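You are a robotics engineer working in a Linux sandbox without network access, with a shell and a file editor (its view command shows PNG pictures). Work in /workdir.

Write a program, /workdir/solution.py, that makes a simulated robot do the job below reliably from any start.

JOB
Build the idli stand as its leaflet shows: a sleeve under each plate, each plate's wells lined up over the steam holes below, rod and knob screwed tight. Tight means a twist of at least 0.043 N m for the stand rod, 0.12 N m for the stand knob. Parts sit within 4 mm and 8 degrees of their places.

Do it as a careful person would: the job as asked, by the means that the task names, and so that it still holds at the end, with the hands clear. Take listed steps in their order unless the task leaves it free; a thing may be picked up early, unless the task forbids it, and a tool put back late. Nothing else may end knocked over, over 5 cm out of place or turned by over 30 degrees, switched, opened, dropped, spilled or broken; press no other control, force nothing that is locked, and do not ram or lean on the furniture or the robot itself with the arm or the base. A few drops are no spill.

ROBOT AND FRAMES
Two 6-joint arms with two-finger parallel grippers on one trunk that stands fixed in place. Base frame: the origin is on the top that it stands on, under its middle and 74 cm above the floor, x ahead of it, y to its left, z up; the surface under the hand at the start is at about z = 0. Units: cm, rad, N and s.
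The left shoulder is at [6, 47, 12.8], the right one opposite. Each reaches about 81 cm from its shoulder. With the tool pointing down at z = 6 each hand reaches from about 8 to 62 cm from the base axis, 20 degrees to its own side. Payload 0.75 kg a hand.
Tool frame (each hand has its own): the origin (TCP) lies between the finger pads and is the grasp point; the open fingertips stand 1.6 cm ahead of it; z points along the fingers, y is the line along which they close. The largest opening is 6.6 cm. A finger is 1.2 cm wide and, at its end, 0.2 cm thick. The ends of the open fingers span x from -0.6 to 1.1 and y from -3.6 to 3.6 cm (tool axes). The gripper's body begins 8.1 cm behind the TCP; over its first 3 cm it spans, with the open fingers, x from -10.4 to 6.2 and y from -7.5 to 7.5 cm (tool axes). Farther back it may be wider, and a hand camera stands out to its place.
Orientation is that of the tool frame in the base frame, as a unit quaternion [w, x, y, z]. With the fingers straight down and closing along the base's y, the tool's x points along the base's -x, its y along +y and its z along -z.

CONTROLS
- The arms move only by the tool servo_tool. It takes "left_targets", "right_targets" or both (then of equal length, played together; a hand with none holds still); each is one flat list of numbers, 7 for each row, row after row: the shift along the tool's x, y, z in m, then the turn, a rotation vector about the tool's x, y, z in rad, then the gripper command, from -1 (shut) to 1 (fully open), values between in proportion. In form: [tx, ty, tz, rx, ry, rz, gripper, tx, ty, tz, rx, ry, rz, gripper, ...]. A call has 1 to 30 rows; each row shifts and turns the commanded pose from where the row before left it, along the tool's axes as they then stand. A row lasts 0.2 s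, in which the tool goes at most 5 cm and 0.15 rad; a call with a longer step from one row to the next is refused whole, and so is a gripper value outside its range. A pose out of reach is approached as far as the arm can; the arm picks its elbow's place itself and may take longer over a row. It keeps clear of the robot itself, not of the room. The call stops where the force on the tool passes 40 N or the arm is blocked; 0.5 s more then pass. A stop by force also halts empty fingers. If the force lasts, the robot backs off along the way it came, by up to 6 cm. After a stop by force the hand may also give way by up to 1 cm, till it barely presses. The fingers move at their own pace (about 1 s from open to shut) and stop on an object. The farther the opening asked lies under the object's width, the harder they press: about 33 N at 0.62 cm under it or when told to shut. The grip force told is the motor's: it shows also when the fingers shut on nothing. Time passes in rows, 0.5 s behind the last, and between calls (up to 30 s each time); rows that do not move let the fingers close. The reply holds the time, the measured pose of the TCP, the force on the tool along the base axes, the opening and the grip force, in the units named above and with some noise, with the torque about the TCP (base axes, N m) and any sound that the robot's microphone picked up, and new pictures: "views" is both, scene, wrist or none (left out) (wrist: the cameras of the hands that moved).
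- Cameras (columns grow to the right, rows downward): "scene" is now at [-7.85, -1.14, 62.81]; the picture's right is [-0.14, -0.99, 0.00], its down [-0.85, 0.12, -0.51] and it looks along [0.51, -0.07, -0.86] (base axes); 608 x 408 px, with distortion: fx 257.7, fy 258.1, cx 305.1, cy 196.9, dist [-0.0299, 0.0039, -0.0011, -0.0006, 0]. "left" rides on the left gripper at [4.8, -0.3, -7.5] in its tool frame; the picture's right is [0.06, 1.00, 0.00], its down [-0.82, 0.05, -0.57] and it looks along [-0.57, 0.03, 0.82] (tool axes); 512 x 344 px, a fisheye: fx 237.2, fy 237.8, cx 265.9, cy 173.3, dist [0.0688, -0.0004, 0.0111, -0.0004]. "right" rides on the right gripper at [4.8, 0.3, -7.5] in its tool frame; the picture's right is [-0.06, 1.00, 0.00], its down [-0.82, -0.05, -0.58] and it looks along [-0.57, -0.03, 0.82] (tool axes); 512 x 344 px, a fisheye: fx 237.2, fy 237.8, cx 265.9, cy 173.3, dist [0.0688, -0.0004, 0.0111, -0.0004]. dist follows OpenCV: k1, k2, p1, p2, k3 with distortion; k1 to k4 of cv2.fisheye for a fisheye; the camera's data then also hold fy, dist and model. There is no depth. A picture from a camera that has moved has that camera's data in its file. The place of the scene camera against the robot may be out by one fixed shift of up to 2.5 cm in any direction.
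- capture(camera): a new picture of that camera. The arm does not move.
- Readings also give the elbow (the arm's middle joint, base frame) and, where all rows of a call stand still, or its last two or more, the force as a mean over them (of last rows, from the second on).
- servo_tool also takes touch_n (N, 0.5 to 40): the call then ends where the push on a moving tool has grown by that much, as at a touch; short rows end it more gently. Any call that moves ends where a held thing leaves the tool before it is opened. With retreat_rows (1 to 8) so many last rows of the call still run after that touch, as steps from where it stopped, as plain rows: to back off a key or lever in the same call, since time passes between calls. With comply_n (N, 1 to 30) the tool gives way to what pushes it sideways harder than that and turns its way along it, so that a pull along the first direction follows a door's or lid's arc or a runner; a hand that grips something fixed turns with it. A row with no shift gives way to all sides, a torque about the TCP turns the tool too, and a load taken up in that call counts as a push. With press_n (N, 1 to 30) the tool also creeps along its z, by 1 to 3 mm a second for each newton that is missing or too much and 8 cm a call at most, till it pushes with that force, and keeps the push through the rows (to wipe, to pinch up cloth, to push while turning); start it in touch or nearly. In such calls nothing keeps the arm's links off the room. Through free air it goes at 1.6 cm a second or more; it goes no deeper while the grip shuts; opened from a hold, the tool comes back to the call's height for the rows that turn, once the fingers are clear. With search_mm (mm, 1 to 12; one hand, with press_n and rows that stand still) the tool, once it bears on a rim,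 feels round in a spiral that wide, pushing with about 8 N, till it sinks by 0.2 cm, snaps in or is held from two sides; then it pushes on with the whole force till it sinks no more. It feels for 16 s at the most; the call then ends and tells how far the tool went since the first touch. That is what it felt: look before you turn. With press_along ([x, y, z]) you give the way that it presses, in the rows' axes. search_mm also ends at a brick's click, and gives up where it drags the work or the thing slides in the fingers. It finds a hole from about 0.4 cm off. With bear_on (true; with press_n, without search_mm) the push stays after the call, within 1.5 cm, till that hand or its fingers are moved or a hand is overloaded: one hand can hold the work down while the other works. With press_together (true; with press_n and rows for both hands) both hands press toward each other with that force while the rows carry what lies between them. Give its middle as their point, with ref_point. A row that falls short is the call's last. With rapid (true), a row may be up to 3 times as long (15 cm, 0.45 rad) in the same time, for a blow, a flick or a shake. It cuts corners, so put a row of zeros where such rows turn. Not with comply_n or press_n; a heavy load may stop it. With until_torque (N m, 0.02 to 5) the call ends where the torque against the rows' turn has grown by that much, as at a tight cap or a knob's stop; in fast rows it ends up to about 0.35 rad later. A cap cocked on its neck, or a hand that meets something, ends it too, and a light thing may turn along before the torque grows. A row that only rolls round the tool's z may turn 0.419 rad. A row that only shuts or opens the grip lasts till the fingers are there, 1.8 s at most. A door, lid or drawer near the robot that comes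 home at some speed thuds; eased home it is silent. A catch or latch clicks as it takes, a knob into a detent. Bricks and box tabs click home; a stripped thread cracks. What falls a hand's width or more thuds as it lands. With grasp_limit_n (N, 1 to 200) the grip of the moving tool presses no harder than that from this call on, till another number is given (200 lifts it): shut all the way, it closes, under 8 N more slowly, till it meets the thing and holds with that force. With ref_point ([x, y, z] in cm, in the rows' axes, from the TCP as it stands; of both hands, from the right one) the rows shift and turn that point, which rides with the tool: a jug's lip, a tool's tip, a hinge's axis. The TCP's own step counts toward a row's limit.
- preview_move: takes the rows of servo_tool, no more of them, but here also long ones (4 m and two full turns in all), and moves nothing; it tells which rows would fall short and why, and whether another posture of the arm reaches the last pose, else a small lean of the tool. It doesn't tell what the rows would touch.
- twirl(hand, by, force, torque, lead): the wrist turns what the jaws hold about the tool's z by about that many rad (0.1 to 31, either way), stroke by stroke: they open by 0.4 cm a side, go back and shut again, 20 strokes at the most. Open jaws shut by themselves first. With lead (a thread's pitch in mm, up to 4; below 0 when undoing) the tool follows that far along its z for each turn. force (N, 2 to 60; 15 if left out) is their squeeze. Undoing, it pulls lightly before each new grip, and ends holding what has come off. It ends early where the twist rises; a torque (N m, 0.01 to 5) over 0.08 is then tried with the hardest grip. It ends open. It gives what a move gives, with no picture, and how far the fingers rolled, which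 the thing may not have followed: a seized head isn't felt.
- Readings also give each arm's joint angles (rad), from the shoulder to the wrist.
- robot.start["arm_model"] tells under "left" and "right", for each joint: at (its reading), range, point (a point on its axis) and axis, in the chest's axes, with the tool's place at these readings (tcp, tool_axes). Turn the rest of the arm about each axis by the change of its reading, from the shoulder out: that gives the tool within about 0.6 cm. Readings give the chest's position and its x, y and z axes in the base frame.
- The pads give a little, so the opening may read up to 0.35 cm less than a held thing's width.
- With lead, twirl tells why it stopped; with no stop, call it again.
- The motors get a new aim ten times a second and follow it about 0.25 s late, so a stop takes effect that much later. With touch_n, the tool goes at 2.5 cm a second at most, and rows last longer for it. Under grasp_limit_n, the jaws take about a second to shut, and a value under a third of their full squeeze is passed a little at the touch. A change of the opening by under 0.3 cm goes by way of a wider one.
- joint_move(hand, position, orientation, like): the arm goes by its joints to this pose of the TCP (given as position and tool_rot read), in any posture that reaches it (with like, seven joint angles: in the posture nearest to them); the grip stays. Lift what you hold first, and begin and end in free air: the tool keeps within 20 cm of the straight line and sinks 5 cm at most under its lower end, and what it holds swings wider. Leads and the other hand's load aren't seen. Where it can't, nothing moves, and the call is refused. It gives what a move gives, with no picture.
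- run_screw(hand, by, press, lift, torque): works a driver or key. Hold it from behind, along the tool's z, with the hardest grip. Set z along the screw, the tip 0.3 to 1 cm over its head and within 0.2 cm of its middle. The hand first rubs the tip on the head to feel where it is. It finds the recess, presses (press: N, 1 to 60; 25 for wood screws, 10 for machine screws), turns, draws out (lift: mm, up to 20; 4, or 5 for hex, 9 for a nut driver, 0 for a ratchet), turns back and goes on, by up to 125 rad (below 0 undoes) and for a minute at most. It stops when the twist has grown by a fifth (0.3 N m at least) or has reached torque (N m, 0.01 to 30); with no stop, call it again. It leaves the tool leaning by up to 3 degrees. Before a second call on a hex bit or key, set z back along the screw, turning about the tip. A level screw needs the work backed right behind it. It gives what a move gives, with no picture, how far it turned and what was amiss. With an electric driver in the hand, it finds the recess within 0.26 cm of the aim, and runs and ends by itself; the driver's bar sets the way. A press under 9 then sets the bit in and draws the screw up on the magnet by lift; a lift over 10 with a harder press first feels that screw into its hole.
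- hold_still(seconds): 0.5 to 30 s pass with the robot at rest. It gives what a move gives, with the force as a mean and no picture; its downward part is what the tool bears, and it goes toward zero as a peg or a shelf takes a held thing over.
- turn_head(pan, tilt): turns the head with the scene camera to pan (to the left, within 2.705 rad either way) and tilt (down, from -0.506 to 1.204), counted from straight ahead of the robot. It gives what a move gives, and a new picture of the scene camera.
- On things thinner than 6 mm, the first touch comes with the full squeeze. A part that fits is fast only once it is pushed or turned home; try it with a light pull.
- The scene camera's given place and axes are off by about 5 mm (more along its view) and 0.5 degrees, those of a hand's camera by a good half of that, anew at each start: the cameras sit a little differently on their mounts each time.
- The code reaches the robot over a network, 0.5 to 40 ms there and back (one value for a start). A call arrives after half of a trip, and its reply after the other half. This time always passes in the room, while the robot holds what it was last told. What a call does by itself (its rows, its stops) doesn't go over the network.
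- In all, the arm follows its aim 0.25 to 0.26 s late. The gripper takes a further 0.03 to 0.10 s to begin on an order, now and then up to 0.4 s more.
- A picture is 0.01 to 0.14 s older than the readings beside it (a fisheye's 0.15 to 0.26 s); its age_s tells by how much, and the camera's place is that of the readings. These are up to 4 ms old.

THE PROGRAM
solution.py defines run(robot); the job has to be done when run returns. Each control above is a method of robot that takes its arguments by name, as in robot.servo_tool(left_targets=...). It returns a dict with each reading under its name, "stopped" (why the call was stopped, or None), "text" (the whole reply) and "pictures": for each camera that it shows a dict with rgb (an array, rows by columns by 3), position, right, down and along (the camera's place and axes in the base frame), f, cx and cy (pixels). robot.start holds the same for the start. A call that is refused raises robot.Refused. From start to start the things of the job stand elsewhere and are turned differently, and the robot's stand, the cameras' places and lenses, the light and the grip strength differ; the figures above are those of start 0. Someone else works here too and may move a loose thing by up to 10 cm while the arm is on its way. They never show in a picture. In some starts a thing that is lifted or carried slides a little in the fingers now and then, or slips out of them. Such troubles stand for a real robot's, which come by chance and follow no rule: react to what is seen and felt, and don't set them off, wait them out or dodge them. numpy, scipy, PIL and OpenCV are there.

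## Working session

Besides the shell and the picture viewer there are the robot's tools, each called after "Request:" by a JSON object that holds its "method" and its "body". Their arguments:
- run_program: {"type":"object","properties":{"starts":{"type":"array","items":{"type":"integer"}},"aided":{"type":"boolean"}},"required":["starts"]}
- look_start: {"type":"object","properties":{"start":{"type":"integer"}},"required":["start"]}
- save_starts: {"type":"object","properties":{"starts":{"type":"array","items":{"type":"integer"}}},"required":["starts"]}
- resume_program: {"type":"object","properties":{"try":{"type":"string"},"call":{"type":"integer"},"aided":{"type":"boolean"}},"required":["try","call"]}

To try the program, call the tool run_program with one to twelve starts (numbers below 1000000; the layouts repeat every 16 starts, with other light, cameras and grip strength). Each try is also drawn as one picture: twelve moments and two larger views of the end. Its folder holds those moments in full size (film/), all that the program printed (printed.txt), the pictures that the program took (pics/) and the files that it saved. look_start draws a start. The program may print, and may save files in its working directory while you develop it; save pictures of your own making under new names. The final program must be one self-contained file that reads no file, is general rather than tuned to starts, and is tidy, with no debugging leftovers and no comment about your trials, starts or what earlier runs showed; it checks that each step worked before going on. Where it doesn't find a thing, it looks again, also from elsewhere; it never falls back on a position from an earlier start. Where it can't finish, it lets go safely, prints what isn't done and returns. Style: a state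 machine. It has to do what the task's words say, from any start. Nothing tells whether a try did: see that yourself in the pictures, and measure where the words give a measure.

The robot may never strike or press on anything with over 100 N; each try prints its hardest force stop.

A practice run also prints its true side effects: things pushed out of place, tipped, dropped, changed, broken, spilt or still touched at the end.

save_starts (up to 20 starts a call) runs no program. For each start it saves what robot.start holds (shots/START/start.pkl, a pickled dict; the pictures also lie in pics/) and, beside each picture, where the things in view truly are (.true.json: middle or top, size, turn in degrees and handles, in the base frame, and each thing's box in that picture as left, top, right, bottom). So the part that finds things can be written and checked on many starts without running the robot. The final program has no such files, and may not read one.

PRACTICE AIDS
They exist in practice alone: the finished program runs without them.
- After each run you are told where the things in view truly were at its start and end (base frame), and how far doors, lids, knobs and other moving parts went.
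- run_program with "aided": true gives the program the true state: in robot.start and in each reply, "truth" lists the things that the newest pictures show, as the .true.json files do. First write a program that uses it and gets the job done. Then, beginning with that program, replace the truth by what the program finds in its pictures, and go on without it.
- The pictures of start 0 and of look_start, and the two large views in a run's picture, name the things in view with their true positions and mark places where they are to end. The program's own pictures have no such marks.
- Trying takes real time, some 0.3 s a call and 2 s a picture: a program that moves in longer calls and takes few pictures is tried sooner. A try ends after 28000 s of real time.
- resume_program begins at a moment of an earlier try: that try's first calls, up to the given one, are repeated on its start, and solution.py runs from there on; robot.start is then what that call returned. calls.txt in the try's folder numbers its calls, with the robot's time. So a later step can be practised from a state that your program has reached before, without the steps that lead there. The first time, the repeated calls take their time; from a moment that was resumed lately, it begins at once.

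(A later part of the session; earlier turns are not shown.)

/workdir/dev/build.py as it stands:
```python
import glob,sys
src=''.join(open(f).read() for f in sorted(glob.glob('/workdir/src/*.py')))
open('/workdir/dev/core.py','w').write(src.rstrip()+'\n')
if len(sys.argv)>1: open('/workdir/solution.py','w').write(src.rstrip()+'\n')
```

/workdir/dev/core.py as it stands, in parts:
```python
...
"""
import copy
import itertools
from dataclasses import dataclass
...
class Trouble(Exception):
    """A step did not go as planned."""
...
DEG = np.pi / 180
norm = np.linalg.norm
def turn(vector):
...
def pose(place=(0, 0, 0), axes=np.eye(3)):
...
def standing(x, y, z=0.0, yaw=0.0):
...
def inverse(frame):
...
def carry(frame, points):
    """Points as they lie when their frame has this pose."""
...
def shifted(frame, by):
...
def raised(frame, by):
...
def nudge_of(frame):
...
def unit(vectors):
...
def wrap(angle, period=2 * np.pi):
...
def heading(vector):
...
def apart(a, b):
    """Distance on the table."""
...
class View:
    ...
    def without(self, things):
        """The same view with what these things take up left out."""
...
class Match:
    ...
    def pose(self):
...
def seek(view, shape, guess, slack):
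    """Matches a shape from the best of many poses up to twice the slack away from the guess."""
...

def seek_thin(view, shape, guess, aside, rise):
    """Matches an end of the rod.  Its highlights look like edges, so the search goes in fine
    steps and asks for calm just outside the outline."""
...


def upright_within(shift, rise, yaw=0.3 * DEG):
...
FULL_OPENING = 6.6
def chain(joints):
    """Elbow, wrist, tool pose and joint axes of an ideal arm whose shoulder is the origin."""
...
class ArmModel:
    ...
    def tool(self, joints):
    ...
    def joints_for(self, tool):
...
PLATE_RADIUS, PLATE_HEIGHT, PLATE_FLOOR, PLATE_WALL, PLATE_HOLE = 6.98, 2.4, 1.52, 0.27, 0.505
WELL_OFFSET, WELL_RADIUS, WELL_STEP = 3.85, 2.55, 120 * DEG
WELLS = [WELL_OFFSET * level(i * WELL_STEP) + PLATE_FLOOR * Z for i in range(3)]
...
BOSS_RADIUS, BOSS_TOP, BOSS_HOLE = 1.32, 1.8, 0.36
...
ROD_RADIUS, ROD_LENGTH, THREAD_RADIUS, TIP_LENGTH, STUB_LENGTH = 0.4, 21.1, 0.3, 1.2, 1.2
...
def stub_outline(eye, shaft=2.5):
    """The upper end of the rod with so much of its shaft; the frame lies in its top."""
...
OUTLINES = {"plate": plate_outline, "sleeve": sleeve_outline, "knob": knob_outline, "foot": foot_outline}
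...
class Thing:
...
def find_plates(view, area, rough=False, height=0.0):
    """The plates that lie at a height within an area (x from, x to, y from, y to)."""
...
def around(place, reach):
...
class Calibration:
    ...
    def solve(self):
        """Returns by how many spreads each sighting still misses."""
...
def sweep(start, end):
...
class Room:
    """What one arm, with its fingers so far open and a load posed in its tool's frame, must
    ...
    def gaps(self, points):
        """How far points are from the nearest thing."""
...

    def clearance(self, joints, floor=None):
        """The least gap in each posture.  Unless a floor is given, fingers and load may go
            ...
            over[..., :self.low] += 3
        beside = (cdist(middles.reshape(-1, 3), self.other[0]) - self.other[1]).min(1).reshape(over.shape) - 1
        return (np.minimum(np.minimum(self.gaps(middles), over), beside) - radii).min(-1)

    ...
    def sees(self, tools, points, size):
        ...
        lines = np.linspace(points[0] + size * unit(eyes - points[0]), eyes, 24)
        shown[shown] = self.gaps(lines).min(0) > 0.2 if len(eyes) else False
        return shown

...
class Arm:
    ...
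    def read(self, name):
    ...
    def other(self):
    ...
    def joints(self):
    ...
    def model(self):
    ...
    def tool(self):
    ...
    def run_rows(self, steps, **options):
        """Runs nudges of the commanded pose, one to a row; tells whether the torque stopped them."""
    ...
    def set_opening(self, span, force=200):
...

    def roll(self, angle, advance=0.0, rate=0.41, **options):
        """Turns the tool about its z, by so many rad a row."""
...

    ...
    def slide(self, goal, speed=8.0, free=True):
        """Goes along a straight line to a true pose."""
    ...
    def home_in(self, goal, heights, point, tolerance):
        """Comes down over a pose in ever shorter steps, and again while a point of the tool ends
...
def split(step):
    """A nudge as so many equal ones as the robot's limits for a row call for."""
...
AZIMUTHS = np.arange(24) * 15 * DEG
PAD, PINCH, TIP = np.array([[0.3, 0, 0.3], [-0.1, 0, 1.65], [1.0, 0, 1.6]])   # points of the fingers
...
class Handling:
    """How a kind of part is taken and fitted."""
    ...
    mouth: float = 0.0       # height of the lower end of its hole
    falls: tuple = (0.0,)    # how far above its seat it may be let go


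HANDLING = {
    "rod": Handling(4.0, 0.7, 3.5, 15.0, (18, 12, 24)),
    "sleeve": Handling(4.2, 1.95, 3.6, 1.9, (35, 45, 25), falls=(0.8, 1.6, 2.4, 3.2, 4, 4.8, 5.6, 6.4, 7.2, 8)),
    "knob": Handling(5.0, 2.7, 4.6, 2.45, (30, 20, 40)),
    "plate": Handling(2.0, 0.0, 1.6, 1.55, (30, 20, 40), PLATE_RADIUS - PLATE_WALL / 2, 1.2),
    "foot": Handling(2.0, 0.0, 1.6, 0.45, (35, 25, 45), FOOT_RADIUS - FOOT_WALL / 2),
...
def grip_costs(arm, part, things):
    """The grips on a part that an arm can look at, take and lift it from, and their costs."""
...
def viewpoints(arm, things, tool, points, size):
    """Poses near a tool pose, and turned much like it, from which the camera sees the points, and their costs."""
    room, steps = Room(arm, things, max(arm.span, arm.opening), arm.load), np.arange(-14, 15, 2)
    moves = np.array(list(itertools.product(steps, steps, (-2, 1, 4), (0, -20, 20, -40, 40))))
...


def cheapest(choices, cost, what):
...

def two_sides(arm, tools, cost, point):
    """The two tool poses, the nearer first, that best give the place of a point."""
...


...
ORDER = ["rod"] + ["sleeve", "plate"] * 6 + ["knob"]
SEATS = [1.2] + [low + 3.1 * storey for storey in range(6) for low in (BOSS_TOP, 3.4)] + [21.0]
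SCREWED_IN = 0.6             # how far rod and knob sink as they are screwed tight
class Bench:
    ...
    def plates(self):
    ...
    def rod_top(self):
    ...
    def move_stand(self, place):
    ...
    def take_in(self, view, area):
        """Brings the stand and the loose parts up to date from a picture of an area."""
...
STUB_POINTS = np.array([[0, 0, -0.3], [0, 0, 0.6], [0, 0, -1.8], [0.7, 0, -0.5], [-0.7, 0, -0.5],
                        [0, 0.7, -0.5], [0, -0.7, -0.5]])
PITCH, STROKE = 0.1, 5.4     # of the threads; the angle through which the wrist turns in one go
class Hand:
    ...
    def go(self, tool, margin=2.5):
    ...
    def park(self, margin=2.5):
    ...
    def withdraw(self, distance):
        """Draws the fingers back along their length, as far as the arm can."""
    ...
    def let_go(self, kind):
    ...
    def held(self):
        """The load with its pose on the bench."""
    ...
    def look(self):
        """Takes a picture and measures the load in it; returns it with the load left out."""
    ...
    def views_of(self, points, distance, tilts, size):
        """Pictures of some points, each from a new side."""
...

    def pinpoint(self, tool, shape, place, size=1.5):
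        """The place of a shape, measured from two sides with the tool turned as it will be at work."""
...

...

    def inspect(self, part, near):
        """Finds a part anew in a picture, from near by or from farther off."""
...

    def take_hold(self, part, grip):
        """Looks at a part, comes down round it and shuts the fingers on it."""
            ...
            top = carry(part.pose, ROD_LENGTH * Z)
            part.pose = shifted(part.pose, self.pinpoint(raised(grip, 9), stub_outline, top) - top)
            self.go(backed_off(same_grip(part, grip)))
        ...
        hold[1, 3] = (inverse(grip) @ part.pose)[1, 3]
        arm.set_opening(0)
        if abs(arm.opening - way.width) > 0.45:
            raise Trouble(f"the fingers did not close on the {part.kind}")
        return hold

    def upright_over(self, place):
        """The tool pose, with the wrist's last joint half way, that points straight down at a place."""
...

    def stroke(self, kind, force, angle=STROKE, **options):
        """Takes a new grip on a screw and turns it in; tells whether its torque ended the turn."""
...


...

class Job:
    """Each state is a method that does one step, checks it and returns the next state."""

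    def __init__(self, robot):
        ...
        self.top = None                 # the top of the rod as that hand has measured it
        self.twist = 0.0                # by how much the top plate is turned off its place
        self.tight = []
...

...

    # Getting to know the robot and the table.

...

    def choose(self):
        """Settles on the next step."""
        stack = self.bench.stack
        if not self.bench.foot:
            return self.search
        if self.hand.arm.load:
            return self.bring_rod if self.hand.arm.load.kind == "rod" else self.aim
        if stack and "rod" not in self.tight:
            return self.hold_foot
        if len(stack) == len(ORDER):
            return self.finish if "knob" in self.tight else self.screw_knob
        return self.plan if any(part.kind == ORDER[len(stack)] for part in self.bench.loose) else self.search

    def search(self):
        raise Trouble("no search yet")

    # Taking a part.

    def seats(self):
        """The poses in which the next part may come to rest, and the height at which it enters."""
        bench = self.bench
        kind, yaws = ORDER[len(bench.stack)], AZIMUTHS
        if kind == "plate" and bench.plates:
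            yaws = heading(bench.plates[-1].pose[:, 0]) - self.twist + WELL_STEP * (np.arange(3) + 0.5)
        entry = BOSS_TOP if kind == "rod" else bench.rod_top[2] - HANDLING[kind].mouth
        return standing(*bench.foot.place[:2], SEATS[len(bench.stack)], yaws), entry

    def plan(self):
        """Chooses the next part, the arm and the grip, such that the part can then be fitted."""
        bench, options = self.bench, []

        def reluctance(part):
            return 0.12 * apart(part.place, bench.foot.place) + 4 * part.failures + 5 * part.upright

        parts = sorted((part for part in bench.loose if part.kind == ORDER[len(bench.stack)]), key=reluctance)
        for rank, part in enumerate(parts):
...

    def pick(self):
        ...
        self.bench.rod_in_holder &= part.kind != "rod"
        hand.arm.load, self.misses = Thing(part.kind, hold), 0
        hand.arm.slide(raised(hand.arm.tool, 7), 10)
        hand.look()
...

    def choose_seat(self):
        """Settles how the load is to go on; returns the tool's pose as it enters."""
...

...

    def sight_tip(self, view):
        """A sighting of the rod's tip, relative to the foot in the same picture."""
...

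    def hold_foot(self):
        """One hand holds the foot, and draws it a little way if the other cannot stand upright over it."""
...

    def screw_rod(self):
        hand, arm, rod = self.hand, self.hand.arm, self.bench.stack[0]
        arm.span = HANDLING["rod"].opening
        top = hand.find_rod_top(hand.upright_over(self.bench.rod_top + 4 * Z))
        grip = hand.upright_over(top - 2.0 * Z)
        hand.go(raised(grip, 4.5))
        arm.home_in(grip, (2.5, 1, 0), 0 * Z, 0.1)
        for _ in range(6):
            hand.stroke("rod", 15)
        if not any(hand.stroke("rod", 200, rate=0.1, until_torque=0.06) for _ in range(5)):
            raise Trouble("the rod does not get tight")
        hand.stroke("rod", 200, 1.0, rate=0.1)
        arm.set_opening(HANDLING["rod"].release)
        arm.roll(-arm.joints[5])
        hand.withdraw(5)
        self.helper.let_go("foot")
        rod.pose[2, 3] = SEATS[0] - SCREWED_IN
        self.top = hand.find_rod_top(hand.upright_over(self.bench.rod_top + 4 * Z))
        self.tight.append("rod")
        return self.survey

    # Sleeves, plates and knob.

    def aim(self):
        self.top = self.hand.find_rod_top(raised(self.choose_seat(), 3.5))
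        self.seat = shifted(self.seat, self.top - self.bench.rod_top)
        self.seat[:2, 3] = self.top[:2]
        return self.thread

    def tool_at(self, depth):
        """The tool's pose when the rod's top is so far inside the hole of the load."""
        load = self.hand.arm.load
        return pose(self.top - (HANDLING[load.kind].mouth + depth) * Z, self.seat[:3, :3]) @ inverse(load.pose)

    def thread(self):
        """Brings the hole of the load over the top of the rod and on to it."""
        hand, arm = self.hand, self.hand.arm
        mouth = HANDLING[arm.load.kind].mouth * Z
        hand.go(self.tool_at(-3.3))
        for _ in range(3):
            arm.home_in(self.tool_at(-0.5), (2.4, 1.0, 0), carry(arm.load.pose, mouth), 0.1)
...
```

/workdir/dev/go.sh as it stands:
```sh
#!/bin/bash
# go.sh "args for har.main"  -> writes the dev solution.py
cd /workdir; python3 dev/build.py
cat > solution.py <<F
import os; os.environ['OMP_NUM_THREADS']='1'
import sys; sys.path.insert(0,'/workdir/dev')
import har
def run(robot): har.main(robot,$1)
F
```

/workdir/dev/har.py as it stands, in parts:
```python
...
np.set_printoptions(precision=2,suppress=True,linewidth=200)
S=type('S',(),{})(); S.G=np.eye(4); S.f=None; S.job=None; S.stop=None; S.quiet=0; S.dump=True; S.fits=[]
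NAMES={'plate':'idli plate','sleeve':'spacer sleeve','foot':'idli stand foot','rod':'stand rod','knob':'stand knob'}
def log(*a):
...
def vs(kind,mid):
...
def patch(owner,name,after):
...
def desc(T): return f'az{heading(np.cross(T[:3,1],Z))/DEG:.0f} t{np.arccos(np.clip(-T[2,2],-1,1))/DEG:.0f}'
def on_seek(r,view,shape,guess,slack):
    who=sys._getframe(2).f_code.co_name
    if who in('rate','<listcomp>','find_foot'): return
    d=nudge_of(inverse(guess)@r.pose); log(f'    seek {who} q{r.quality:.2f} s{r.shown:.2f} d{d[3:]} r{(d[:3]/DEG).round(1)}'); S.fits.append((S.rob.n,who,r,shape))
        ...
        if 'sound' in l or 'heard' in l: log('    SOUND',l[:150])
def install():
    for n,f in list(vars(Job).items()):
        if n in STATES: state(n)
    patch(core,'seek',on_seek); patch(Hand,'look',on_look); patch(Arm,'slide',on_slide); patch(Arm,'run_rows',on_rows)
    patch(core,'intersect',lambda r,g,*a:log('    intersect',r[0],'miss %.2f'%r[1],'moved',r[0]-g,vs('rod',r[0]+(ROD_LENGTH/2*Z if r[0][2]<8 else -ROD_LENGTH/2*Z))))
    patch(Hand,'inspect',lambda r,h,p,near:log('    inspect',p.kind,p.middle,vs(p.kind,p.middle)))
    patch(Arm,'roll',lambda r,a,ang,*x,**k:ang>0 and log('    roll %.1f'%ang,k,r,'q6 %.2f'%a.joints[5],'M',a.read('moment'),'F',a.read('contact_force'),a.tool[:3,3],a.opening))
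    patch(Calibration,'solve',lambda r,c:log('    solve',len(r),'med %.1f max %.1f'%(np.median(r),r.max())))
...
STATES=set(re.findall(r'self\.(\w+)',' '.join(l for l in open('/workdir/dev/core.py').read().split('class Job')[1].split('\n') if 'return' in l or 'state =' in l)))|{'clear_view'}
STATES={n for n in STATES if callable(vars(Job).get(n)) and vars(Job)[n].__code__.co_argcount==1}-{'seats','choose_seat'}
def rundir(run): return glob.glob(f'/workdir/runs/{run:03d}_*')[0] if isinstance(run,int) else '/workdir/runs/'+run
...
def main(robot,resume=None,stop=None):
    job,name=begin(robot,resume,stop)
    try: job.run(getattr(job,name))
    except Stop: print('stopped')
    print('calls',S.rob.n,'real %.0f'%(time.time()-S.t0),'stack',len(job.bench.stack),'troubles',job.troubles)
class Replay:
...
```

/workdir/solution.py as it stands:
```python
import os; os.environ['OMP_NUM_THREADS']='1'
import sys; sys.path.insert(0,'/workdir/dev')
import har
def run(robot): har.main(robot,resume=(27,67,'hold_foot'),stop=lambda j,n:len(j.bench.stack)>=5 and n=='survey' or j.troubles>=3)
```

```bash
cd /workdir && python3 - <<'E'
def sub(p,a,b,n=1):
    s=open(p).read(); assert s.count(a)>=1,(p,a[:50]); open(p,'w').write(s.replace(a,b) if n==0 else s.replace(a,b,n))
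def cut(p,a,b,new):
    s=open(p).read(); i=s.index(a); j=s.index(b,i) if b else len(s); open(p,'w').write(s[:i]+new+s[j:])
sub('src/10_geometry.py','import copy\n','import contextlib\nimport copy\n')
sub('src/20_camera.py','def seek_thin(view, shape, guess, aside, rise):','def seek_thin(view, shape, guess, aside=1.1, rise=0.5):')
# the other arm also hides things
sub('src/55_room.py','''    def clearance(self''','''    def beside(self, points):
        """How far points are from the other arm."""
        return (cdist(points.reshape(-1, 3), self.other[0]) - self.other[1]).min(1).reshape(points.shape[:-1])

    def clearance(self''')
sub('src/55_room.py','''        beside = (cdist(middles.reshape(-1, 3), self.other[0]) - self.other[1]).min(1).reshape(over.shape) - 1
        return (np.minimum(np.minimum(self.gaps(middles), over), beside) - radii).min(-1)''','''        return (np.min([self.gaps(middles), over, self.beside(middles) - 1], 0) - radii).min(-1)''')
sub('src/55_room.py','''self.gaps(lines).min(0) > 0.2 if''','''np.minimum(self.gaps(lines), self.beside(lines)).min(0) > 0.2 if''')
sub('src/60_arm.py','''    def roll(self''','''    def rest(self):
        """Takes the lead off the command, so that no other joint creeps while the wrist rolls."""
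        self.run_rows(np.array(split(nudge_of(inverse(self.aim) @ chain(self.joints + self.bias)[2]))))

    def roll(self''')
sub('src/65_plans.py','Room(arm, things, max(arm.span, arm.opening), arm.load), np.arange(-14','Room(arm, things, arm.opening if arm.load else arm.span, arm.load), np.arange(-14')
cut('src/65_plans.py','def two_sides',None,'''def sides(arm, tools, cost, point):
    """Up to four tool poses that look at a point from different sides, the best two first."""
    rays = unit(carry(tools, arm.model.mount[:3, 3]) - point)
    narrow = 5 / np.sqrt(np.maximum(1 - (rays @ rays.T) ** 2, 1e-9))
    total = cost[:, None] + cost + narrow
    if not (total < 100).any():
        raise Trouble("there is no way to look from two sides")
    order = sorted(np.unravel_index(total.argmin(), total.shape),
                   key=lambda index: sweep(arm.joints, arm.model.joints_for(tools[index])))
    for _ in range(2):
        price = cost + narrow[order].max(0)
        order += [price.argmin()] if price.min() < 100 else []
    return tools[order]


def intersect(guess, *fits):
    """The point that agrees best with a guess and with two matches, and by how much it misses
    their rays.  A match is surest to the side and vague along its ray."""
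    points = [fit.pose[:3, 3] for fit in fits]
    rays = [unit(point - fit.view.eye) for point, fit in zip(points, fits)]
    weights = [np.diag([1.0, 1.0, 4.0])]
    for ray in rays:
        aside = unit(np.cross(ray, Z))
        axes = np.array([aside / 0.04, np.cross(aside, ray) / 0.08, ray / 0.6])
        weights.append(axes.T @ axes)
    best = np.linalg.solve(sum(weights), sum(weight @ point for weight, point in zip(weights, [guess, *points])))
    miss = max(norm(np.cross(best - point, ray)) for point, ray in zip(points, rays))
    return best, miss if norm(np.cross(*rays)) > 0.25 else np.inf


def pinpoint(guess, fits, what):
    """The place of a shape from matches in pictures, which are taken till two of them agree."""
    good = []
    for count, fit in enumerate(itertools.islice(fits, 4)):
        if fit.quality > 0.45 and fit.shown > 0.5:
            place, miss = min((intersect(guess, earlier, fit) for earlier in good),
                              key=lambda crossing: crossing[1], default=(guess, np.inf))
            if miss < 0.03 + 0.05 * count:
                return place
            good.append(fit)
        elif count and not good:
            break
    raise Trouble(f"{what} is not where it was")
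''')
p='src/75_skills.py'
cut(p,'    def pinpoint','    def inspect','''    def views_near(self, tool, place, size):
        """Pictures of a small thing from several sides, with the tool turned as it will be at work."""
        points = place + size * STUB_POINTS
        for viewpoint in sides(self.arm, *viewpoints(self.arm, self.bench.things, tool, points, 1.5 * size), place):
            self.go(viewpoint)
            yield self.look()

    def find_stub(self, tool, top, shaft=2.5):
        """Measures the top of the rod, below which so much of its shaft is bare."""
        fits = (seek_thin(view, lambda eye: stub_outline(eye, shaft), pose(top)) for view in self.views_near(tool, top, 1))
        return pinpoint(top, fits, "the top of the rod")

    def find_rod_top(self, tool):
        """Measures the top of the rod that stands in the foot, and so the place of the stand."""
        bench = self.bench
        below = bench.stack[-1] if len(bench.stack) > 1 else bench.foot
        top = self.find_stub(tool, bench.rod_top, np.clip(bench.rod_top[2] - STUB_LENGTH - below.place[2] - 2.9, 0, 2.5))
        bench.move_stand(top)
        return top

''')
sub(p,'self.pinpoint(raised(grip, 9), stub_outline, top)','self.find_stub(raised(grip, 9), top)')
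cut(p,'    def stroke',None,'''    def straddle(self, place):
        """Comes straight down till the open fingers stand round a screw."""
        self.go(self.upright_over(place + 4.5 * Z))
        self.arm.home_in(self.upright_over(place), (2.5, 1, 0), 0 * Z, 0.1)
        self.arm.rest()

    def stroke(self, kind, place, force, angle=STROKE, **options):
        """Takes a new grip on a screw and turns it in; tells whether its torque ended the turn."""
        arm, width = self.arm, HANDLING[kind].width
        arm.set_opening(width + 1.2)
        arm.roll(-STROKE / 2 - arm.joints[5])
        off = arm.tool[:3, 3] - place
        if not -SCREWED_IN - 0.3 < off[2] < 0.5 or norm(off[:2]) > 0.3:
            arm.home_in(shifted(arm.tool, -off), (1, 0), 0 * Z, 0.15)
            arm.rest()
        arm.set_opening(0, force)
        if abs(arm.opening - width) > 0.45:
            raise Trouble(f"the fingers did not close on the {kind}")
        return arm.roll(angle, PITCH * angle / (2 * np.pi), **options)

    def leave_screw(self, kind):
        self.arm.set_opening(HANDLING[kind].release)
        self.arm.roll(-self.arm.joints[5])
        self.withdraw(5)

    def back_away(self):
        """Gets clear of whatever the hand or its load may touch."""
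        arm = self.arm
        if arm.load:
            arm.slide(raised(arm.tool, 3))
        elif Room(arm, self.bench.things, arm.opening).clearance(arm.joints) < 1.5:
            arm.set_opening(min(arm.opening + 1.6, FULL_OPENING))
            self.withdraw(6)
''')
sub(p,'''        arm.set_opening(0)
        if abs(arm.opening - way.width) > 0.45:
            raise Trouble(f"the fingers did not close on the {part.kind}")
        return hold''','''        arm.set_opening(0)
        if abs(arm.opening - way.width) > 0.45:
            raise Trouble(f"the fingers did not close on the {part.kind}")
        return hold''')
p='src/80_job.py'
cut(p,'        self.twist = 0.0','    # Getting to know','''        self.over_rod = False           # whether the load would go on the rod if it fell
        self.twist = 0.0                # by how much the plates below the top one are turned off their places
        self.heights = {}               # of rod and knob before they were turned
        self.tight = set()
        self.misses = self.troubles = 0

    @property
    def helper(self):
        return next(hand for hand in self.hands if hand is not self.hand)

    @property
    def wanted(self):
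        """The kind of part that goes on next."""
        return ORDER[len(self.bench.stack)]

    def run(self, state):
        while state:
            try:
                state = state()
            except Trouble as trouble:
                print(f"{state.__name__}: {trouble}")
                self.troubles += 1
                state = self.recover if self.troubles < PATIENCE else self.give_up

''')
sub(p,'class Job:','PATIENCE = 9                 # troubles with one part before the job is given up\n\n\nclass Job:')
cut(p,'    def choose(self)','    # Taking a part','''    def choose(self):
        """Settles on the next step."""
        stack, load = self.bench.stack, self.hand.arm.load
        if load:
            return self.put_back if self.misses > 4 else self.bring_rod if load.kind == "rod" else self.aim
        if stack and "rod" not in self.tight:
            return self.hold_foot
        if len(stack) == len(ORDER):
            return self.finish if "knob" in self.tight else self.screw_knob
        return self.search if self.missing() else self.plan

    def missing(self):
        """What is needed next and has not been found."""
        if not self.bench.foot:
            return "foot"
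        return None if any(part.kind == self.wanted for part in self.bench.loose) else self.wanted

    def search(self):
        """Goes over the table with the cameras of the hands, outward from where the last part was."""
        near, far, right, left = self.bench.area
        spots = [np.array([x, y, 1.0]) for x in np.linspace(near + 10, far - 10, 4)
                 for y in np.linspace(right + 10, left - 10, 6)]
        last = self.hand.last_load if self.hand.last_load is not None else 0 * Z
        for spot in sorted(spots, key=lambda spot: apart(spot, last)):
            hand = self.hands[int(spot[1] < 0)]
            if hand is not self.hand:
                self.hand.park()
                self.hand = hand
            for view in itertools.islice(hand.views_of(spot[None], 26, (0, 20, 40), 8), 1):
                self.bench.take_in(view, around(spot, 18))
            if not self.missing():
                return self.choose
        raise Trouble(f"no {self.missing()} is to be found")

''')
sub(p,'''        last = self.hand.last_load if self.hand.last_load is not None else 0 * Z
''','''        last = self.part.place if self.part else 0 * Z
''')
sub(p,'kind, yaws = ORDER[len(bench.stack)], AZIMUTHS','kind, yaws = self.wanted, AZIMUTHS')
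sub(p,'if part.kind == ORDER[len(bench.stack)]), key','if part.kind == self.wanted), key')
sub(p,'''        hand.arm.load, self.misses = Thing(part.kind, hold), 0
''','''        hand.arm.load, self.grip, self.misses = Thing(part.kind, hold), hand.arm.tool, 0
''')
sub(p,'''    def choose_seat(self):''','''    def put_back(self):
        """Sets the load down where it was taken."""
        hand, part = self.hand, self.part
        hand.go(raised(self.grip, 7))
        hand.arm.home_in(raised(self.grip, 4), (1, 0), PAD, 0.15)
        hand.arm.slide(raised(self.grip, 0.1), 4, free=False)
        self.bench.loose.append(part)
        self.bench.rod_in_holder |= part.kind == "rod"
        hand.let_go(part.kind)
        return self.survey

    def choose_seat(self):''')
cut(p,'    def sight_tip','    def hold_foot','''    def match_tip(self, view):
        """Matches the tip of the rod, relative to the foot in the same picture."""
        foot, rod = self.bench.foot, self.hand.held
        fit = seek(view.without([rod]), foot_outline, foot.pose, upright_within(0.5, 0.3))
        if fit.quality < 0.45:
            raise Trouble("the foot is not where it was")
        view.pose = shifted(view.pose, foot.place - fit.pose[:3, 3])
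        return seek_thin(view, tip_outline, rod.pose)

    def bring_rod(self):
        """Holds the rod over the foot, where the other hand measures its tip from two sides."""
        hand, arm = self.hand, self.hand.arm
        self.misses += 1
        hand.go(raised(self.choose_seat(), 4))
        hand.look()
        arm.slide(raised(self.seat, 2.2) @ inverse(arm.load.pose))
        boss = self.bench.foot.place + np.array([[0, 0, 2.5], [0, 0, 6], [0, 0, 0]])
        fits = map(self.match_tip, self.helper.views_of(boss, 17, (38, 48, 25), 3))
        arm.load.pose[:3, 3] = carry(inverse(arm.tool), pinpoint(hand.held.place, fits, "the tip of the rod"))
        return self.insert_rod

    def insert_rod(self):
        hand, arm = self.hand, self.hand.arm
        entering = raised(self.seat, BOSS_TOP - self.seat[2, 3]) @ inverse(arm.load.pose)
        arm.home_in(raised(entering, 0.4), (2.2, 0.9, 0), arm.load.place, 0.08)
        arm.slide(raised(entering, -0.9), 3, free=False)
        self.match_tip(self.helper.look())
        if hand.held.place[2] > BOSS_TOP - 0.35:
            arm.slide(raised(entering, 2))
            return self.choose
        arm.slide(raised(arm.tool, 0.05), 3, free=False)
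        self.bench.stack.append(Thing("rod", standing(*self.seat[:3, 3])))
        hand.let_go("rod")
        return self.survey

''')
cut(p,'    def screw_rod',None,'''    def screw_rod(self):
        """Runs the rod in with a light grip, and then turns it with the hardest till the fingers slip."""
        hand = self.hand
        hand.arm.span = HANDLING["rod"].opening
        top = hand.find_rod_top(hand.upright_over(self.bench.rod_top + 4 * Z))
        to_go, place = top[2] - self.heights.setdefault("rod", top[2]) + SCREWED_IN, top - 2.0 * Z
        hand.straddle(place)
        for _ in range(int(to_go / PITCH + 0.5)):
            hand.stroke("rod", place, 15)
        if not any(hand.stroke("rod", place, 200, rate=0.1, until_torque=0.06) for _ in range(6)):
            raise Trouble("the rod does not get tight")
        hand.stroke("rod", place, 200, 1.0, rate=0.1)
        hand.leave_screw("rod")
        self.helper.let_go("foot")
        self.bench.stack[0].pose[2, 3] = SEATS[0] - SCREWED_IN
        return self.check_rod

    def check_rod(self):
        """A rod that is tight has sunk by the length of its thread."""
        top = self.hand.find_rod_top(self.hand.upright_over(self.bench.rod_top + 4 * Z))
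        if self.heights["rod"] - top[2] < SCREWED_IN / 2:
            raise Trouble("the rod has not sunk")
        self.tight.add("rod")
        self.troubles = 0
        return self.survey

    # Sleeves, plates and knob.

    def aim(self):
        self.misses += 1
        self.top = self.hand.find_rod_top(raised(self.choose_seat(), 3.5))
        self.seat = shifted(self.seat, self.top - self.bench.rod_top)
        self.seat[:2, 3] = self.top[:2]
        return self.thread

    def tool_at(self, depth):
        """The tool's pose when the rod's top is so far inside the hole of the load."""
        load = self.hand.arm.load
        return pose(self.top - (HANDLING[load.kind].mouth + depth) * Z, self.seat[:3, :3]) @ inverse(load.pose)

    def entry(self):
        """Where the top of the rod is, seen from the mouth of the load's hole."""
        load = self.hand.held
        return self.top - carry(load.pose, HANDLING[load.kind].mouth * Z)

    def thread(self):
        """Brings the hole of the load over the top of the rod and on to it."""
        hand, arm = self.hand, self.hand.arm
        way = HANDLING[arm.load.kind]
        hand.go(self.tool_at(-3.3))
        self.over_rod = True
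        for _ in range(3):
            arm.home_in(self.tool_at(-0.5), (2.4, 1.0, 0), carry(arm.load.pose, way.mouth * Z), 0.1)
            hand.look()
            if norm(self.entry()[:2]) < 0.16:
                break
        for push in (0.9, 1.4):
            arm.slide(self.tool_at(push), 3, free=False)
            hand.look()
            if self.entry()[2] > way.entered:
                return self.release if arm.load.kind == "knob" else self.lower
        arm.slide(raised(arm.tool, 3.5))
        self.over_rod = False
        return self.choose

    def lower(self):
        arm = self.hand.arm
        goal = raised(self.seat, self.fall) @ inverse(arm.load.pose)
        start = (arm.tool - goal)[2, 3]
        for height, speed in ((start - 1.5, 3), (1.2, 7), (0, 4), (0, 3)):
            if 0 <= height < (arm.tool - goal)[2, 3] - 0.25:
                arm.slide(raised(goal, height), speed, free=False)
        return self.release

    def release(self):
        kind, stack = self.wanted, self.bench.stack
        stack.append(Thing(kind, standing(*self.top[:2], SEATS[len(stack)], heading(self.seat[:, 0]))))
        self.over_rod = False
        self.hand.let_go(kind)
        return self.check

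    def check(self):
        """Looks whether the part sits in its place."""
        bench, part = self.bench, self.bench.stack[-1]
        self.hand.arm.span = FULL_OPENING
        fit = self.hand.find_seated(part)
        if not fit:
            bench.stack.pop()
            raise Trouble(f"the {part.kind} is not on the stand")
        if part.kind == "plate":
            part.pose = standing(*part.place, heading(fit.pose[:, 0]))
            if len(bench.plates) > 1:
                error = wrap(heading(part.pose[:, 0]) - heading(bench.plates[-2].pose[:, 0]) - WELL_STEP / 2, WELL_STEP)
                if max(abs(error), abs(self.twist + error)) > 4.5 * DEG:
                    return self.turn_plate
                self.twist += error
        self.troubles = 0
        return self.survey

    def turn_plate(self):
        """Takes the top plate by its rim once more and sets it down as it should be turned."""
        bench, hand, plate = self.bench, self.hand, self.bench.stack[-1]
        self.troubles += 1
        if self.troubles >= PATIENCE:
            raise Trouble("a plate does not line up")
        tools, cost = grip_costs(hand.arm, plate, bench.things)
        hold = hand.take_hold(plate, cheapest(tools, cost, "turn the plate"))
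        self.top[:2] = plate.place[:2]
        bench.stack.pop()
        hand.arm.load, self.over_rod = Thing("plate", hold), True
        hand.look()
        seats, _ = self.seats()
        self.seat = seats[abs(wrap(heading(seats[:, :, 0]) - heading(hand.held.pose[:, 0]))).argmin()]
        self.seat[:3, 3] = hand.held.place
        hand.arm.slide(raised(self.seat, 0.6) @ inverse(hand.arm.load.pose), 4, free=False)
        hand.look()
        return self.lower

    def screw_knob(self):
        bench, knob = self.bench, self.bench.stack[-1]
        others = [thing for thing in bench.things if thing not in (knob, bench.stack[0])]
        costs = [Room(hand.arm, others, FULL_OPENING).cost(hand.upright_over(knob.place + np.outer([3, 7], Z))).max()
                 for hand in self.hands]
        hand = self.hand = cheapest(self.hands, costs, "turn the knob")
        hand.arm.span = HANDLING["knob"].opening
        place = hand.find_knob(knob)
        to_go = place[2] - self.heights.setdefault("knob", place[2]) + SCREWED_IN
        place = place + 3.3 * Z
        hand.straddle(place)
        for _ in range(12):
            if hand.stroke("knob", place, 15, rate=0.25, until_torque=0.06):
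                break
        hand.stroke("knob", place, 200, rate=0.05, until_torque=0.16)
        hand.leave_screw("knob")
        hand.find_knob(knob)
        self.tight.add("knob")
        return self.survey

    # The ends.

    def recover(self):
        """Frees the hands after a trouble."""
        arm = self.hand.arm
        if arm.load:
            self.hand.look()
        if self.over_rod and (not arm.load or self.entry()[2] > HANDLING[arm.load.kind].entered):
            return self.release
        self.over_rod = False
        for hand in (self.hand, self.helper):
            hand.back_away()
        return self.survey

    def finish(self):
        print("The idli stand is built.")

    def give_up(self):
        steps = [self.put_back] * bool(self.hand.arm.load)
        for step in steps + [move for hand in self.hands for move in (hand.back_away, hand.park)]:
            with contextlib.suppress(Trouble):
                step()
        left = [f"fit the {kind}" for kind in ORDER[len(self.bench.stack):]]
        left += [f"tighten the {kind}" for kind in ("rod", "knob") if kind not in self.tight]
        print("Not done:", ", ".join(left))


def run(robot):
    job = Job(robot)
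    job.run(job.clear_view)
''')
p='src/75_skills.py'
sub(p,'''    def inspect(self''','''    def find_knob(self, knob):
        """Measures the knob that sits on the rod, and so the place of the stand."""
        views = self.views_near(self.upright_over(knob.place + 7 * Z), knob.middle + 0.8 * Z, 1.5)
        fits = (seek(view, knob_outline, knob.pose, upright_within(0.45, 0.3)) for view in views)
        place = pinpoint(knob.place, fits, "the knob")
        self.bench.move_stand(place)
        return place

    def find_seated(self, part):
        """Matches the part that was last put on the stand; looks from up to three sides."""
        if part.kind == "plate":
            views = self.views_of(part.place + np.array([PLATE_FLOOR * Z, *WELLS]), 19, (12, 25, 0), 4)
        else:
            views = self.views_of(part.place + np.outer([2.4, 0.5], Z), 15, (25, 38, 12), 3)
        for view in itertools.islice(views, 3):
            if part.kind == "plate":
                fits = find_plates(view.without(self.bench.stack[:1]), around(part.place, 9), height=part.place[2])
            else:
                fits = [seek(view, OUTLINES[part.kind], part.pose, upright_within(0.3, 0.3))]
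            for fit in fits:
                if fit.quality > 0.3 and norm(fit.pose[:3, 3] - part.place) < 1.2:
                    return fit
        return None

    def inspect(self''')
p='src/65_plans.py'
sub(p,'''    falls: tuple = (0.0,)    # how far above its seat it may be let go
''','''    entered: float = 0.5     # how far the rod must be in that hole to be sure of it
    falls: tuple = (0.0,)    # how far above its seat it may be let go
''')
sub(p,'Handling(5.0, 2.7, 4.6, 2.45, (30, 20, 40)),','Handling(5.0, 2.7, 4.6, 2.45, (30, 20, 40), entered=0.35),')
p='dev/har.py'
sub(p,"    patch(core,'seek',on_seek);","    patch(core,'seek_thin',lambda r,v,s,g:on_seek(r,v,s,g,0,3)); patch(core,'find_plates',on_plates); patch(core,'pinpoint',lambda r,g,f,w:log('    pinpoint',w,r,vs('knob',r+1.6*Z) if 'knob' in w else ''))\n    patch(core,'seek',on_seek);")
sub(p,"def on_seek(r,view,shape,guess,slack):\n    who=sys._getframe(2).f_code.co_name\n","def on_plates(r,view,area,**k):\n    if k.get('height'): log('    plates',[(f.pose[:3,3].round(2).tolist(),'yaw %.1f q%.2f'%(heading(f.pose[:,0])/DEG+30,f.quality),vs('plate',f.pose[:3,3]+1.2*Z)) for f in r])\ndef on_seek(r,view,shape,guess,slack,up=2):\n    who=sys._getframe(up).f_code.co_name\n")
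sub(p,"if who in('rate','<listcomp>','find_foot'): return","if who in('rate','find_foot') or sys._getframe(up+1).f_code.co_name=='find_foot': return")
sub(p,"-{'seats','choose_seat'}","-{'seats','choose_seat','missing','entry'}")
sub(p,"    try: job.run(getattr(job,name))\n    except Stop: print('stopped')\n","    log('real start',time.time())\n    try: job.run(getattr(job,name))\n    except Stop: print('stopped')\n    except Exception: print(traceback.format_exc()[-600:])\n")
E
grep -n "def stroke" -A3 src/75_skills.py | head; python3 dev/build.py; python3 -m pyflakes dev/core.py 2>&1 | head; cat dev/lib.py | head -40; python3 -c "
import sys; sys.path.insert(0,'dev'); import har; print(sorted(har.STATES))"
```

```text
166:    def stroke(self, kind, place, force, angle=STROKE, **options):
167-        """Takes a new grip on a screw and turns it in; tells whether its torque ended the turn."""
168-        arm, width = self.arm, HANDLING[kind].width
169-        arm.set_opening(width + 1.2)
python3.13: No module named pyflakes
import numpy as np, pickle, cv2
from scipy.spatial.transform import Rotation as Rot
np.set_printoptions(precision=3,suppress=True,linewidth=170)
def qR(q): return Rot.from_quat([q[1],q[2],q[3],q[0]]).as_matrix()
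def Rq(R):
    q=Rot.from_matrix(R).as_quat(); return [float(v) for v in (q[3],q[0],q[1],q[2])]
DOWN=np.diag([-1.,1,-1])
def Rv(v): return Rot.from_rotvec(np.asarray(v,float)).as_matrix()
def Lg(R): return Rot.from_matrix(R).as_rotvec()
def Rz(a): return Rv([0,0,a])
def Ry(a): return Rv([0,a,0])
def Rx(a): return Rv([a,0,0])
def rows(p0,R0,p1,R1,g,v=4.,w=0.14):
    rv=Lg(R0.T@R1)
    n=int(max(1,np.ceil(np.linalg.norm(p1-p0)/v),np.ceil(np.linalg.norm(rv)/w)))
    out=[];R=R0
    for i in range(n):
        out.append([float(x) for x in list(R.T@(p1-p0)/n/100)+list(rv/n)+[g]])
        R=R@Rv(rv/n)
    return out
class Rec:
    def __init__(s,robot):
        s.robot=robot; s.start=robot.start; s.Refused=robot.Refused; s.f=open('log.pkl','wb'); s.n=0
        pickle.dump(('start',{},robot.start,None),s.f); s.note=None; s.last=robot.start
    def __getattr__(s,name):
        fn=getattr(s.robot,name)
        def call(**kw):
            r=fn(**kw); s.n+=1
            pickle.dump((name,kw,r,s.note),s.f); s.f.flush()
            if 'left_position' in r: s.last=r
            if r.get('truth'): s.lastt=r['truth']
            return r
        return call
def load(run):
    import glob
    d=glob.glob(f'/workdir/runs/{run:03d}_*')[0] if isinstance(run,int) else run
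    out=[]
    with open(d+'/log.pkl','rb') as f:
        while True:
            try: out.append(pickle.load(f))
['aim', 'bring_rod', 'calibrate', 'check', 'check_rod', 'choose', 'clear_view', 'finish', 'give_up', 'hold_foot', 'insert_rod', 'lower', 'map_table', 'pick', 'plan', 'put_back', 'recover', 'release', 'screw_knob', 'screw_rod', 'search', 'survey', 'thread', 'turn_plate']
```

```bash
cd /workdir && dev/go.sh "stop=lambda j,n: n=='calibrate'"
```

```text
(no output)
```

Request:
{"method": "run_program", "body": {"starts": [1], "aided": true}}

```text
start 1: the program ran to its end; ended at 6 s after 4 calls; force stops 0; side effects: none; picture: runs/029_start1/film.png
truly, at the start (base frame, cm): idli stand foot middle [23.2, -12.5, 0.9], turned -90.0 degrees; spacer sleeve middle [35.2, -2.1, 2.4], turned -52.0 degrees; idli plate middle [21.5, 9.5, 1.2], turned -168.0 degrees; spacer sleeve middle [2.9, -15.3, 1.4], turned -32.0 degrees; idli plate middle [30.2, -37.3, 1.2], turned -44.0 degrees; spacer sleeve middle [13.3, -31.7, 1.4], turned -170.0 degrees; idli plate middle [16.0, 30.8, 1.2], turned -154.0 degrees; spacer sleeve middle [45.0, -2.6, 1.0], turned 94.0 degrees; idli plate middle [24.3, -59.6, 1.2], turned 114.0 degrees; spacer sleeve middle [24.7, -2.5, 1.4], turned -126.0 degrees; idli plate middle [41.0, 27.9, 1.2], turned 155.0 degrees; spacer sleeve middle [35.1, -22.6, 1.4], turned 64.0 degrees; idli plate middle [52.6, -46.1, 1.2], turned 55.0 degrees; stand rod middle [38.8, -3.0, 11.6], turned -88.0 degrees; stand knob middle [5.7, -20.7, 1.6], turned -127.0 degrees; sleeve holder middle [39.3, -10.0, 2.0], turned -88.0 degrees
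truly, at the end (base frame, cm): idli stand foot middle [23.2, -12.5, 0.9], turned -90.0 degrees; spacer sleeve middle [35.2, -2.1, 2.4], turned -52.0 degrees; idli plate middle [21.5, 9.5, 1.2], turned -168.0 degrees; spacer sleeve middle [2.9, -15.3, 1.4], turned -32.0 degrees; idli plate middle [30.2, -37.3, 1.2], turned -44.0 degrees; spacer sleeve middle [13.3, -31.7, 1.4], turned -170.0 degrees; idli plate middle [16.0, 30.8, 1.2], turned -154.0 degrees; spacer sleeve middle [45.0, -2.6, 1.0], turned 94.0 degrees; idli plate middle [24.3, -59.6, 1.2], turned 114.0 degrees; spacer sleeve middle [24.7, -2.5, 1.4], turned -126.0 degrees; idli plate middle [41.0, 27.9, 1.2], turned 155.0 degrees; spacer sleeve middle [35.1, -22.6, 1.4], turned 64.0 degrees; idli plate middle [52.6, -46.1, 1.2], turned 55.0 degrees; stand rod middle [38.8, -3.0, 11.6], turned -88.0 degrees; stand knob middle [5.7, -20.7, 1.6], turned -127.0 degrees; idli leaflet middle [56.3, -12.9, 13.3], turned -91.0 degrees
stopped
calls 4 real 12 stack 0 troubles 0
```

Request:
{"method": "run_program", "body": {"starts": [2], "aided": true}}

```text
start 2: the program ran to its end; ended at 6 s after 4 calls; force stops 0; side effects: none; picture: runs/030_start2/film.png
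truly, at the start (base frame, cm): idli stand foot middle [28.1, -0.1, 0.9], turned -104.0 degrees; spacer sleeve middle [42.2, 9.8, 1.4], turned 154.0 degrees; idli plate middle [30.9, 16.7, 1.2], turned -89.0 degrees; spacer sleeve middle [21.7, -12.7, 1.4], turned -112.0 degrees; idli plate middle [31.7, -26.0, 1.2], turned -53.0 degrees; spacer sleeve middle [46.4, -19.7, 1.4], turned 149.0 degrees; idli plate middle [32.9, 34.2, 1.2], turned 108.0 degrees; spacer sleeve middle [17.1, 0.0, 1.4], turned 172.0 degrees; idli plate middle [30.9, -49.0, 1.2], turned -56.0 degrees; spacer sleeve middle [44.2, -15.2, 1.0], turned -178.0 degrees; idli plate middle [55.0, 30.2, 1.2], turned 173.0 degrees; spacer sleeve middle [50.0, 2.0, 1.4], turned -1.0 degrees; idli plate middle [52.1, -34.6, 1.2], turned 8.0 degrees; stand rod middle [41.5, 3.4, 11.6], turned -88.0 degrees; stand knob middle [11.4, -12.0, 1.6], turned -156.0 degrees; sleeve holder middle [42.0, -3.7, 2.0], turned -88.0 degrees
truly, at the end (base frame, cm): idli stand foot middle [28.1, -0.1, 0.9], turned -104.0 degrees; spacer sleeve middle [42.2, 9.8, 1.4], turned 154.0 degrees; idli plate middle [30.9, 16.7, 1.2], turned -89.0 degrees; spacer sleeve middle [21.7, -12.7, 1.4], turned -112.0 degrees; idli plate middle [31.7, -26.0, 1.2], turned -53.0 degrees; spacer sleeve middle [46.4, -19.7, 1.4], turned 149.0 degrees; idli plate middle [32.9, 34.2, 1.2], turned 108.0 degrees; spacer sleeve middle [17.1, 0.0, 1.4], turned 172.0 degrees; idli plate middle [30.9, -49.0, 1.2], turned -56.0 degrees; spacer sleeve middle [44.2, -15.2, 1.0], turned -178.0 degrees; idli plate middle [55.0, 30.2, 1.2], turned 173.0 degrees; spacer sleeve middle [50.0, 2.0, 1.4], turned -1.0 degrees; idli plate middle [52.1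, -34.6, 1.2], turned 8.0 degrees; stand rod middle [41.5, 3.4, 11.6], turned -88.0 degrees; stand knob middle [11.4, -12.0, 1.6], turned -156.0 degrees
stopped
calls 4 real 12 stack 0 troubles 0
```

```bash
cd /workdir; ls runs | tail -3; grep "real" runs/029*/trace.txt runs/030*/trace.txt
```

```text
028_start0
029_start1
030_start2
runs/029_start1/trace.txt:   0 real start 1798046215.4687502
runs/029_start1/trace.txt:   0 == clear_view n=0 left t=0 real=0
runs/029_start1/trace.txt:   3 == map_table n=0 left t=6 real=8
runs/029_start1/trace.txt:   4 == calibrate n=0 left t=6 real=12
runs/030_start2/trace.txt:   0 real start 1798046267.117656
runs/030_start2/trace.txt:   0 == clear_view n=0 left t=0 real=0
runs/030_start2/trace.txt:   3 == map_table n=0 left t=6 real=10
runs/030_start2/trace.txt:   4 == calibrate n=0 left t=6 real=12
```

```bash
cd /workdir && python3 - <<'E'
p='dev/har.py'; s=open(p).read()
s=s.replace("def install():\n","""def on_stroke(r,h,kind,*a,**k):
    if kind=='knob' and S.peek:
        h.arm.view(); T=S.rob.lastt
        log('    TRUE',[(t['name'][-5:],t['centre'][2],t['yaw']) for t in T if apart(carry(S.G,t['centre']),h.bench.foot.place)<2 and t['centre'][2]>14],[t['centre'] for t in T if t['name']=='stand knob'])
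def install():
    patch(Hand,'stroke',on_stroke)
""").replace("S.fits=[]","S.fits=[]; S.peek=True")
s=s.replace("'q6 %.2f'%a.joints[5]","a.rig.reading['stopped'],'q6 %.2f'%a.joints[5]")
open(p,'w').write(s)
E
dev/go.sh "" && cat solution.py
```

```text
import os; os.environ['OMP_NUM_THREADS']='1'
import sys; sys.path.insert(0,'/workdir/dev')
import har
def run(robot): har.main(robot,)
```

Request:
{"method": "run_program", "body": {"starts": [0], "aided": true}}

```text
start 0: the program ran to its end; ended at 837 s after 569 calls; force stops 0; side effects: none; picture: runs/031_start0/film.png
truly, at the start (base frame, cm): idli stand foot middle [29.8, 6.6, 0.9], turned -90.0 degrees; spacer sleeve middle [30.9, -3.2, 1.4], turned -56.0 degrees; idli plate middle [29.2, 21.0, 1.2], turned -90.0 degrees; spacer sleeve middle [17.9, 7.9, 1.4], turned -7.0 degrees; idli plate middle [28.7, -20.2, 1.2], turned -68.0 degrees; spacer sleeve middle [41.0, 28.7, 1.4], turned -178.0 degrees; idli plate middle [25.3, 39.4, 1.2], turned -17.0 degrees; spacer sleeve middle [13.3, -8.1, 1.4], turned -135.0 degrees; idli plate middle [26.3, -43.8, 1.2], turned 135.0 degrees; spacer sleeve middle [47.9, -7.0, 1.4], turned 36.0 degrees; idli plate middle [50.0, 39.5, 1.2], turned -3.0 degrees; spacer sleeve middle [13.7, 6.1, 1.4], turned -176.0 degrees; idli plate middle [48.3, -31.2, 1.2], turned 93.0 degrees; stand rod middle [46.0, 14.4, 11.6], turned -91.0 degrees; stand knob middle [13.5, -19.7, 1.6], turned 64.0 degrees; sleeve holder middle [46.1, 7.3, 2.0], turned -91.0 degrees
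truly, at the end (base frame, cm): idli stand foot middle [29.9, 5.8, 0.9], turned -94.0 degrees; idli plate middle [29.8, 5.7, 4.6], turned -90.0 degrees; idli plate middle [29.9, 5.8, 7.7], turned -150.0 degrees; spacer sleeve middle [29.9, 5.8, 15.6], turned -138.0 degrees; idli plate middle [29.9, 5.7, 13.9], turned -30.0 degrees; idli plate middle [26.3, -43.8, 1.2], turned 135.0 degrees; idli plate middle [29.9, 5.7, 10.8], turned 30.0 degrees; spacer sleeve middle [13.7, 6.1, 1.4], turned -176.0 degrees; idli plate middle [29.8, 5.7, 17.0], turned 150.0 degrees; stand rod middle [29.9, 5.8, 11.2], turned -125.0 degrees; stand knob middle [13.5, -19.7, 1.6], turned 64.0 degrees
bring_rod: the foot is not where it was
bring_rod: the foot is not where it was
bring_rod: the tip of the rod is not where it was
pick: the plate is not in the fingers
pick: the plate is not in the fingers
pick: the plate is not in the fingers
pick: the plate is not in the fingers
/workdir/dev/core.py:803: RuntimeWarning: Degrees of freedom <= 0 for slice
  yaw = heading(np.linalg.eigh(np.cov(points.T))[1][:, 1])
  c *= np.true_divide(1, fact)
  c *= np.true_divide(1, fact)
/workdir/dev/core.py:174: RuntimeWarning: invalid value encountered in cast
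  column = np.clip(np.rint(pixels[..., 0]), 0, width - 1).astype(int)
/workdir/dev/core.py:175: RuntimeWarning: invalid value encountered in cast
  row = np.clip(np.rint(pixels[..., 1]), 0, height - 1).astype(int)
h
    found, normals, strength, shown = find_edges(view, outline, frame, reach)
                                      ~~~~~~~~~~^^^^^^^^^^^^^^^^^^^^^^^^^^^^^
  File "/workdir/dev/core.py", line 316, in find_edges
    weight = np.clip((top - 0.025) / 0.08, 0, 1) * peak[rows, best - 1] * view.shows(found)
                                                                          ~~~~~~~~~~^^^^^^^
  File "/workdir/dev/core.py", line 176, in shows
    return self.free[row, column] > 0
           ~~~~~~~~~^^^^^^^^^^^^^
IndexError: index -9223372036854775808 is out of bounds for axis 0 with size 408

calls 569 real 1894 stack 11 troubles 0
```

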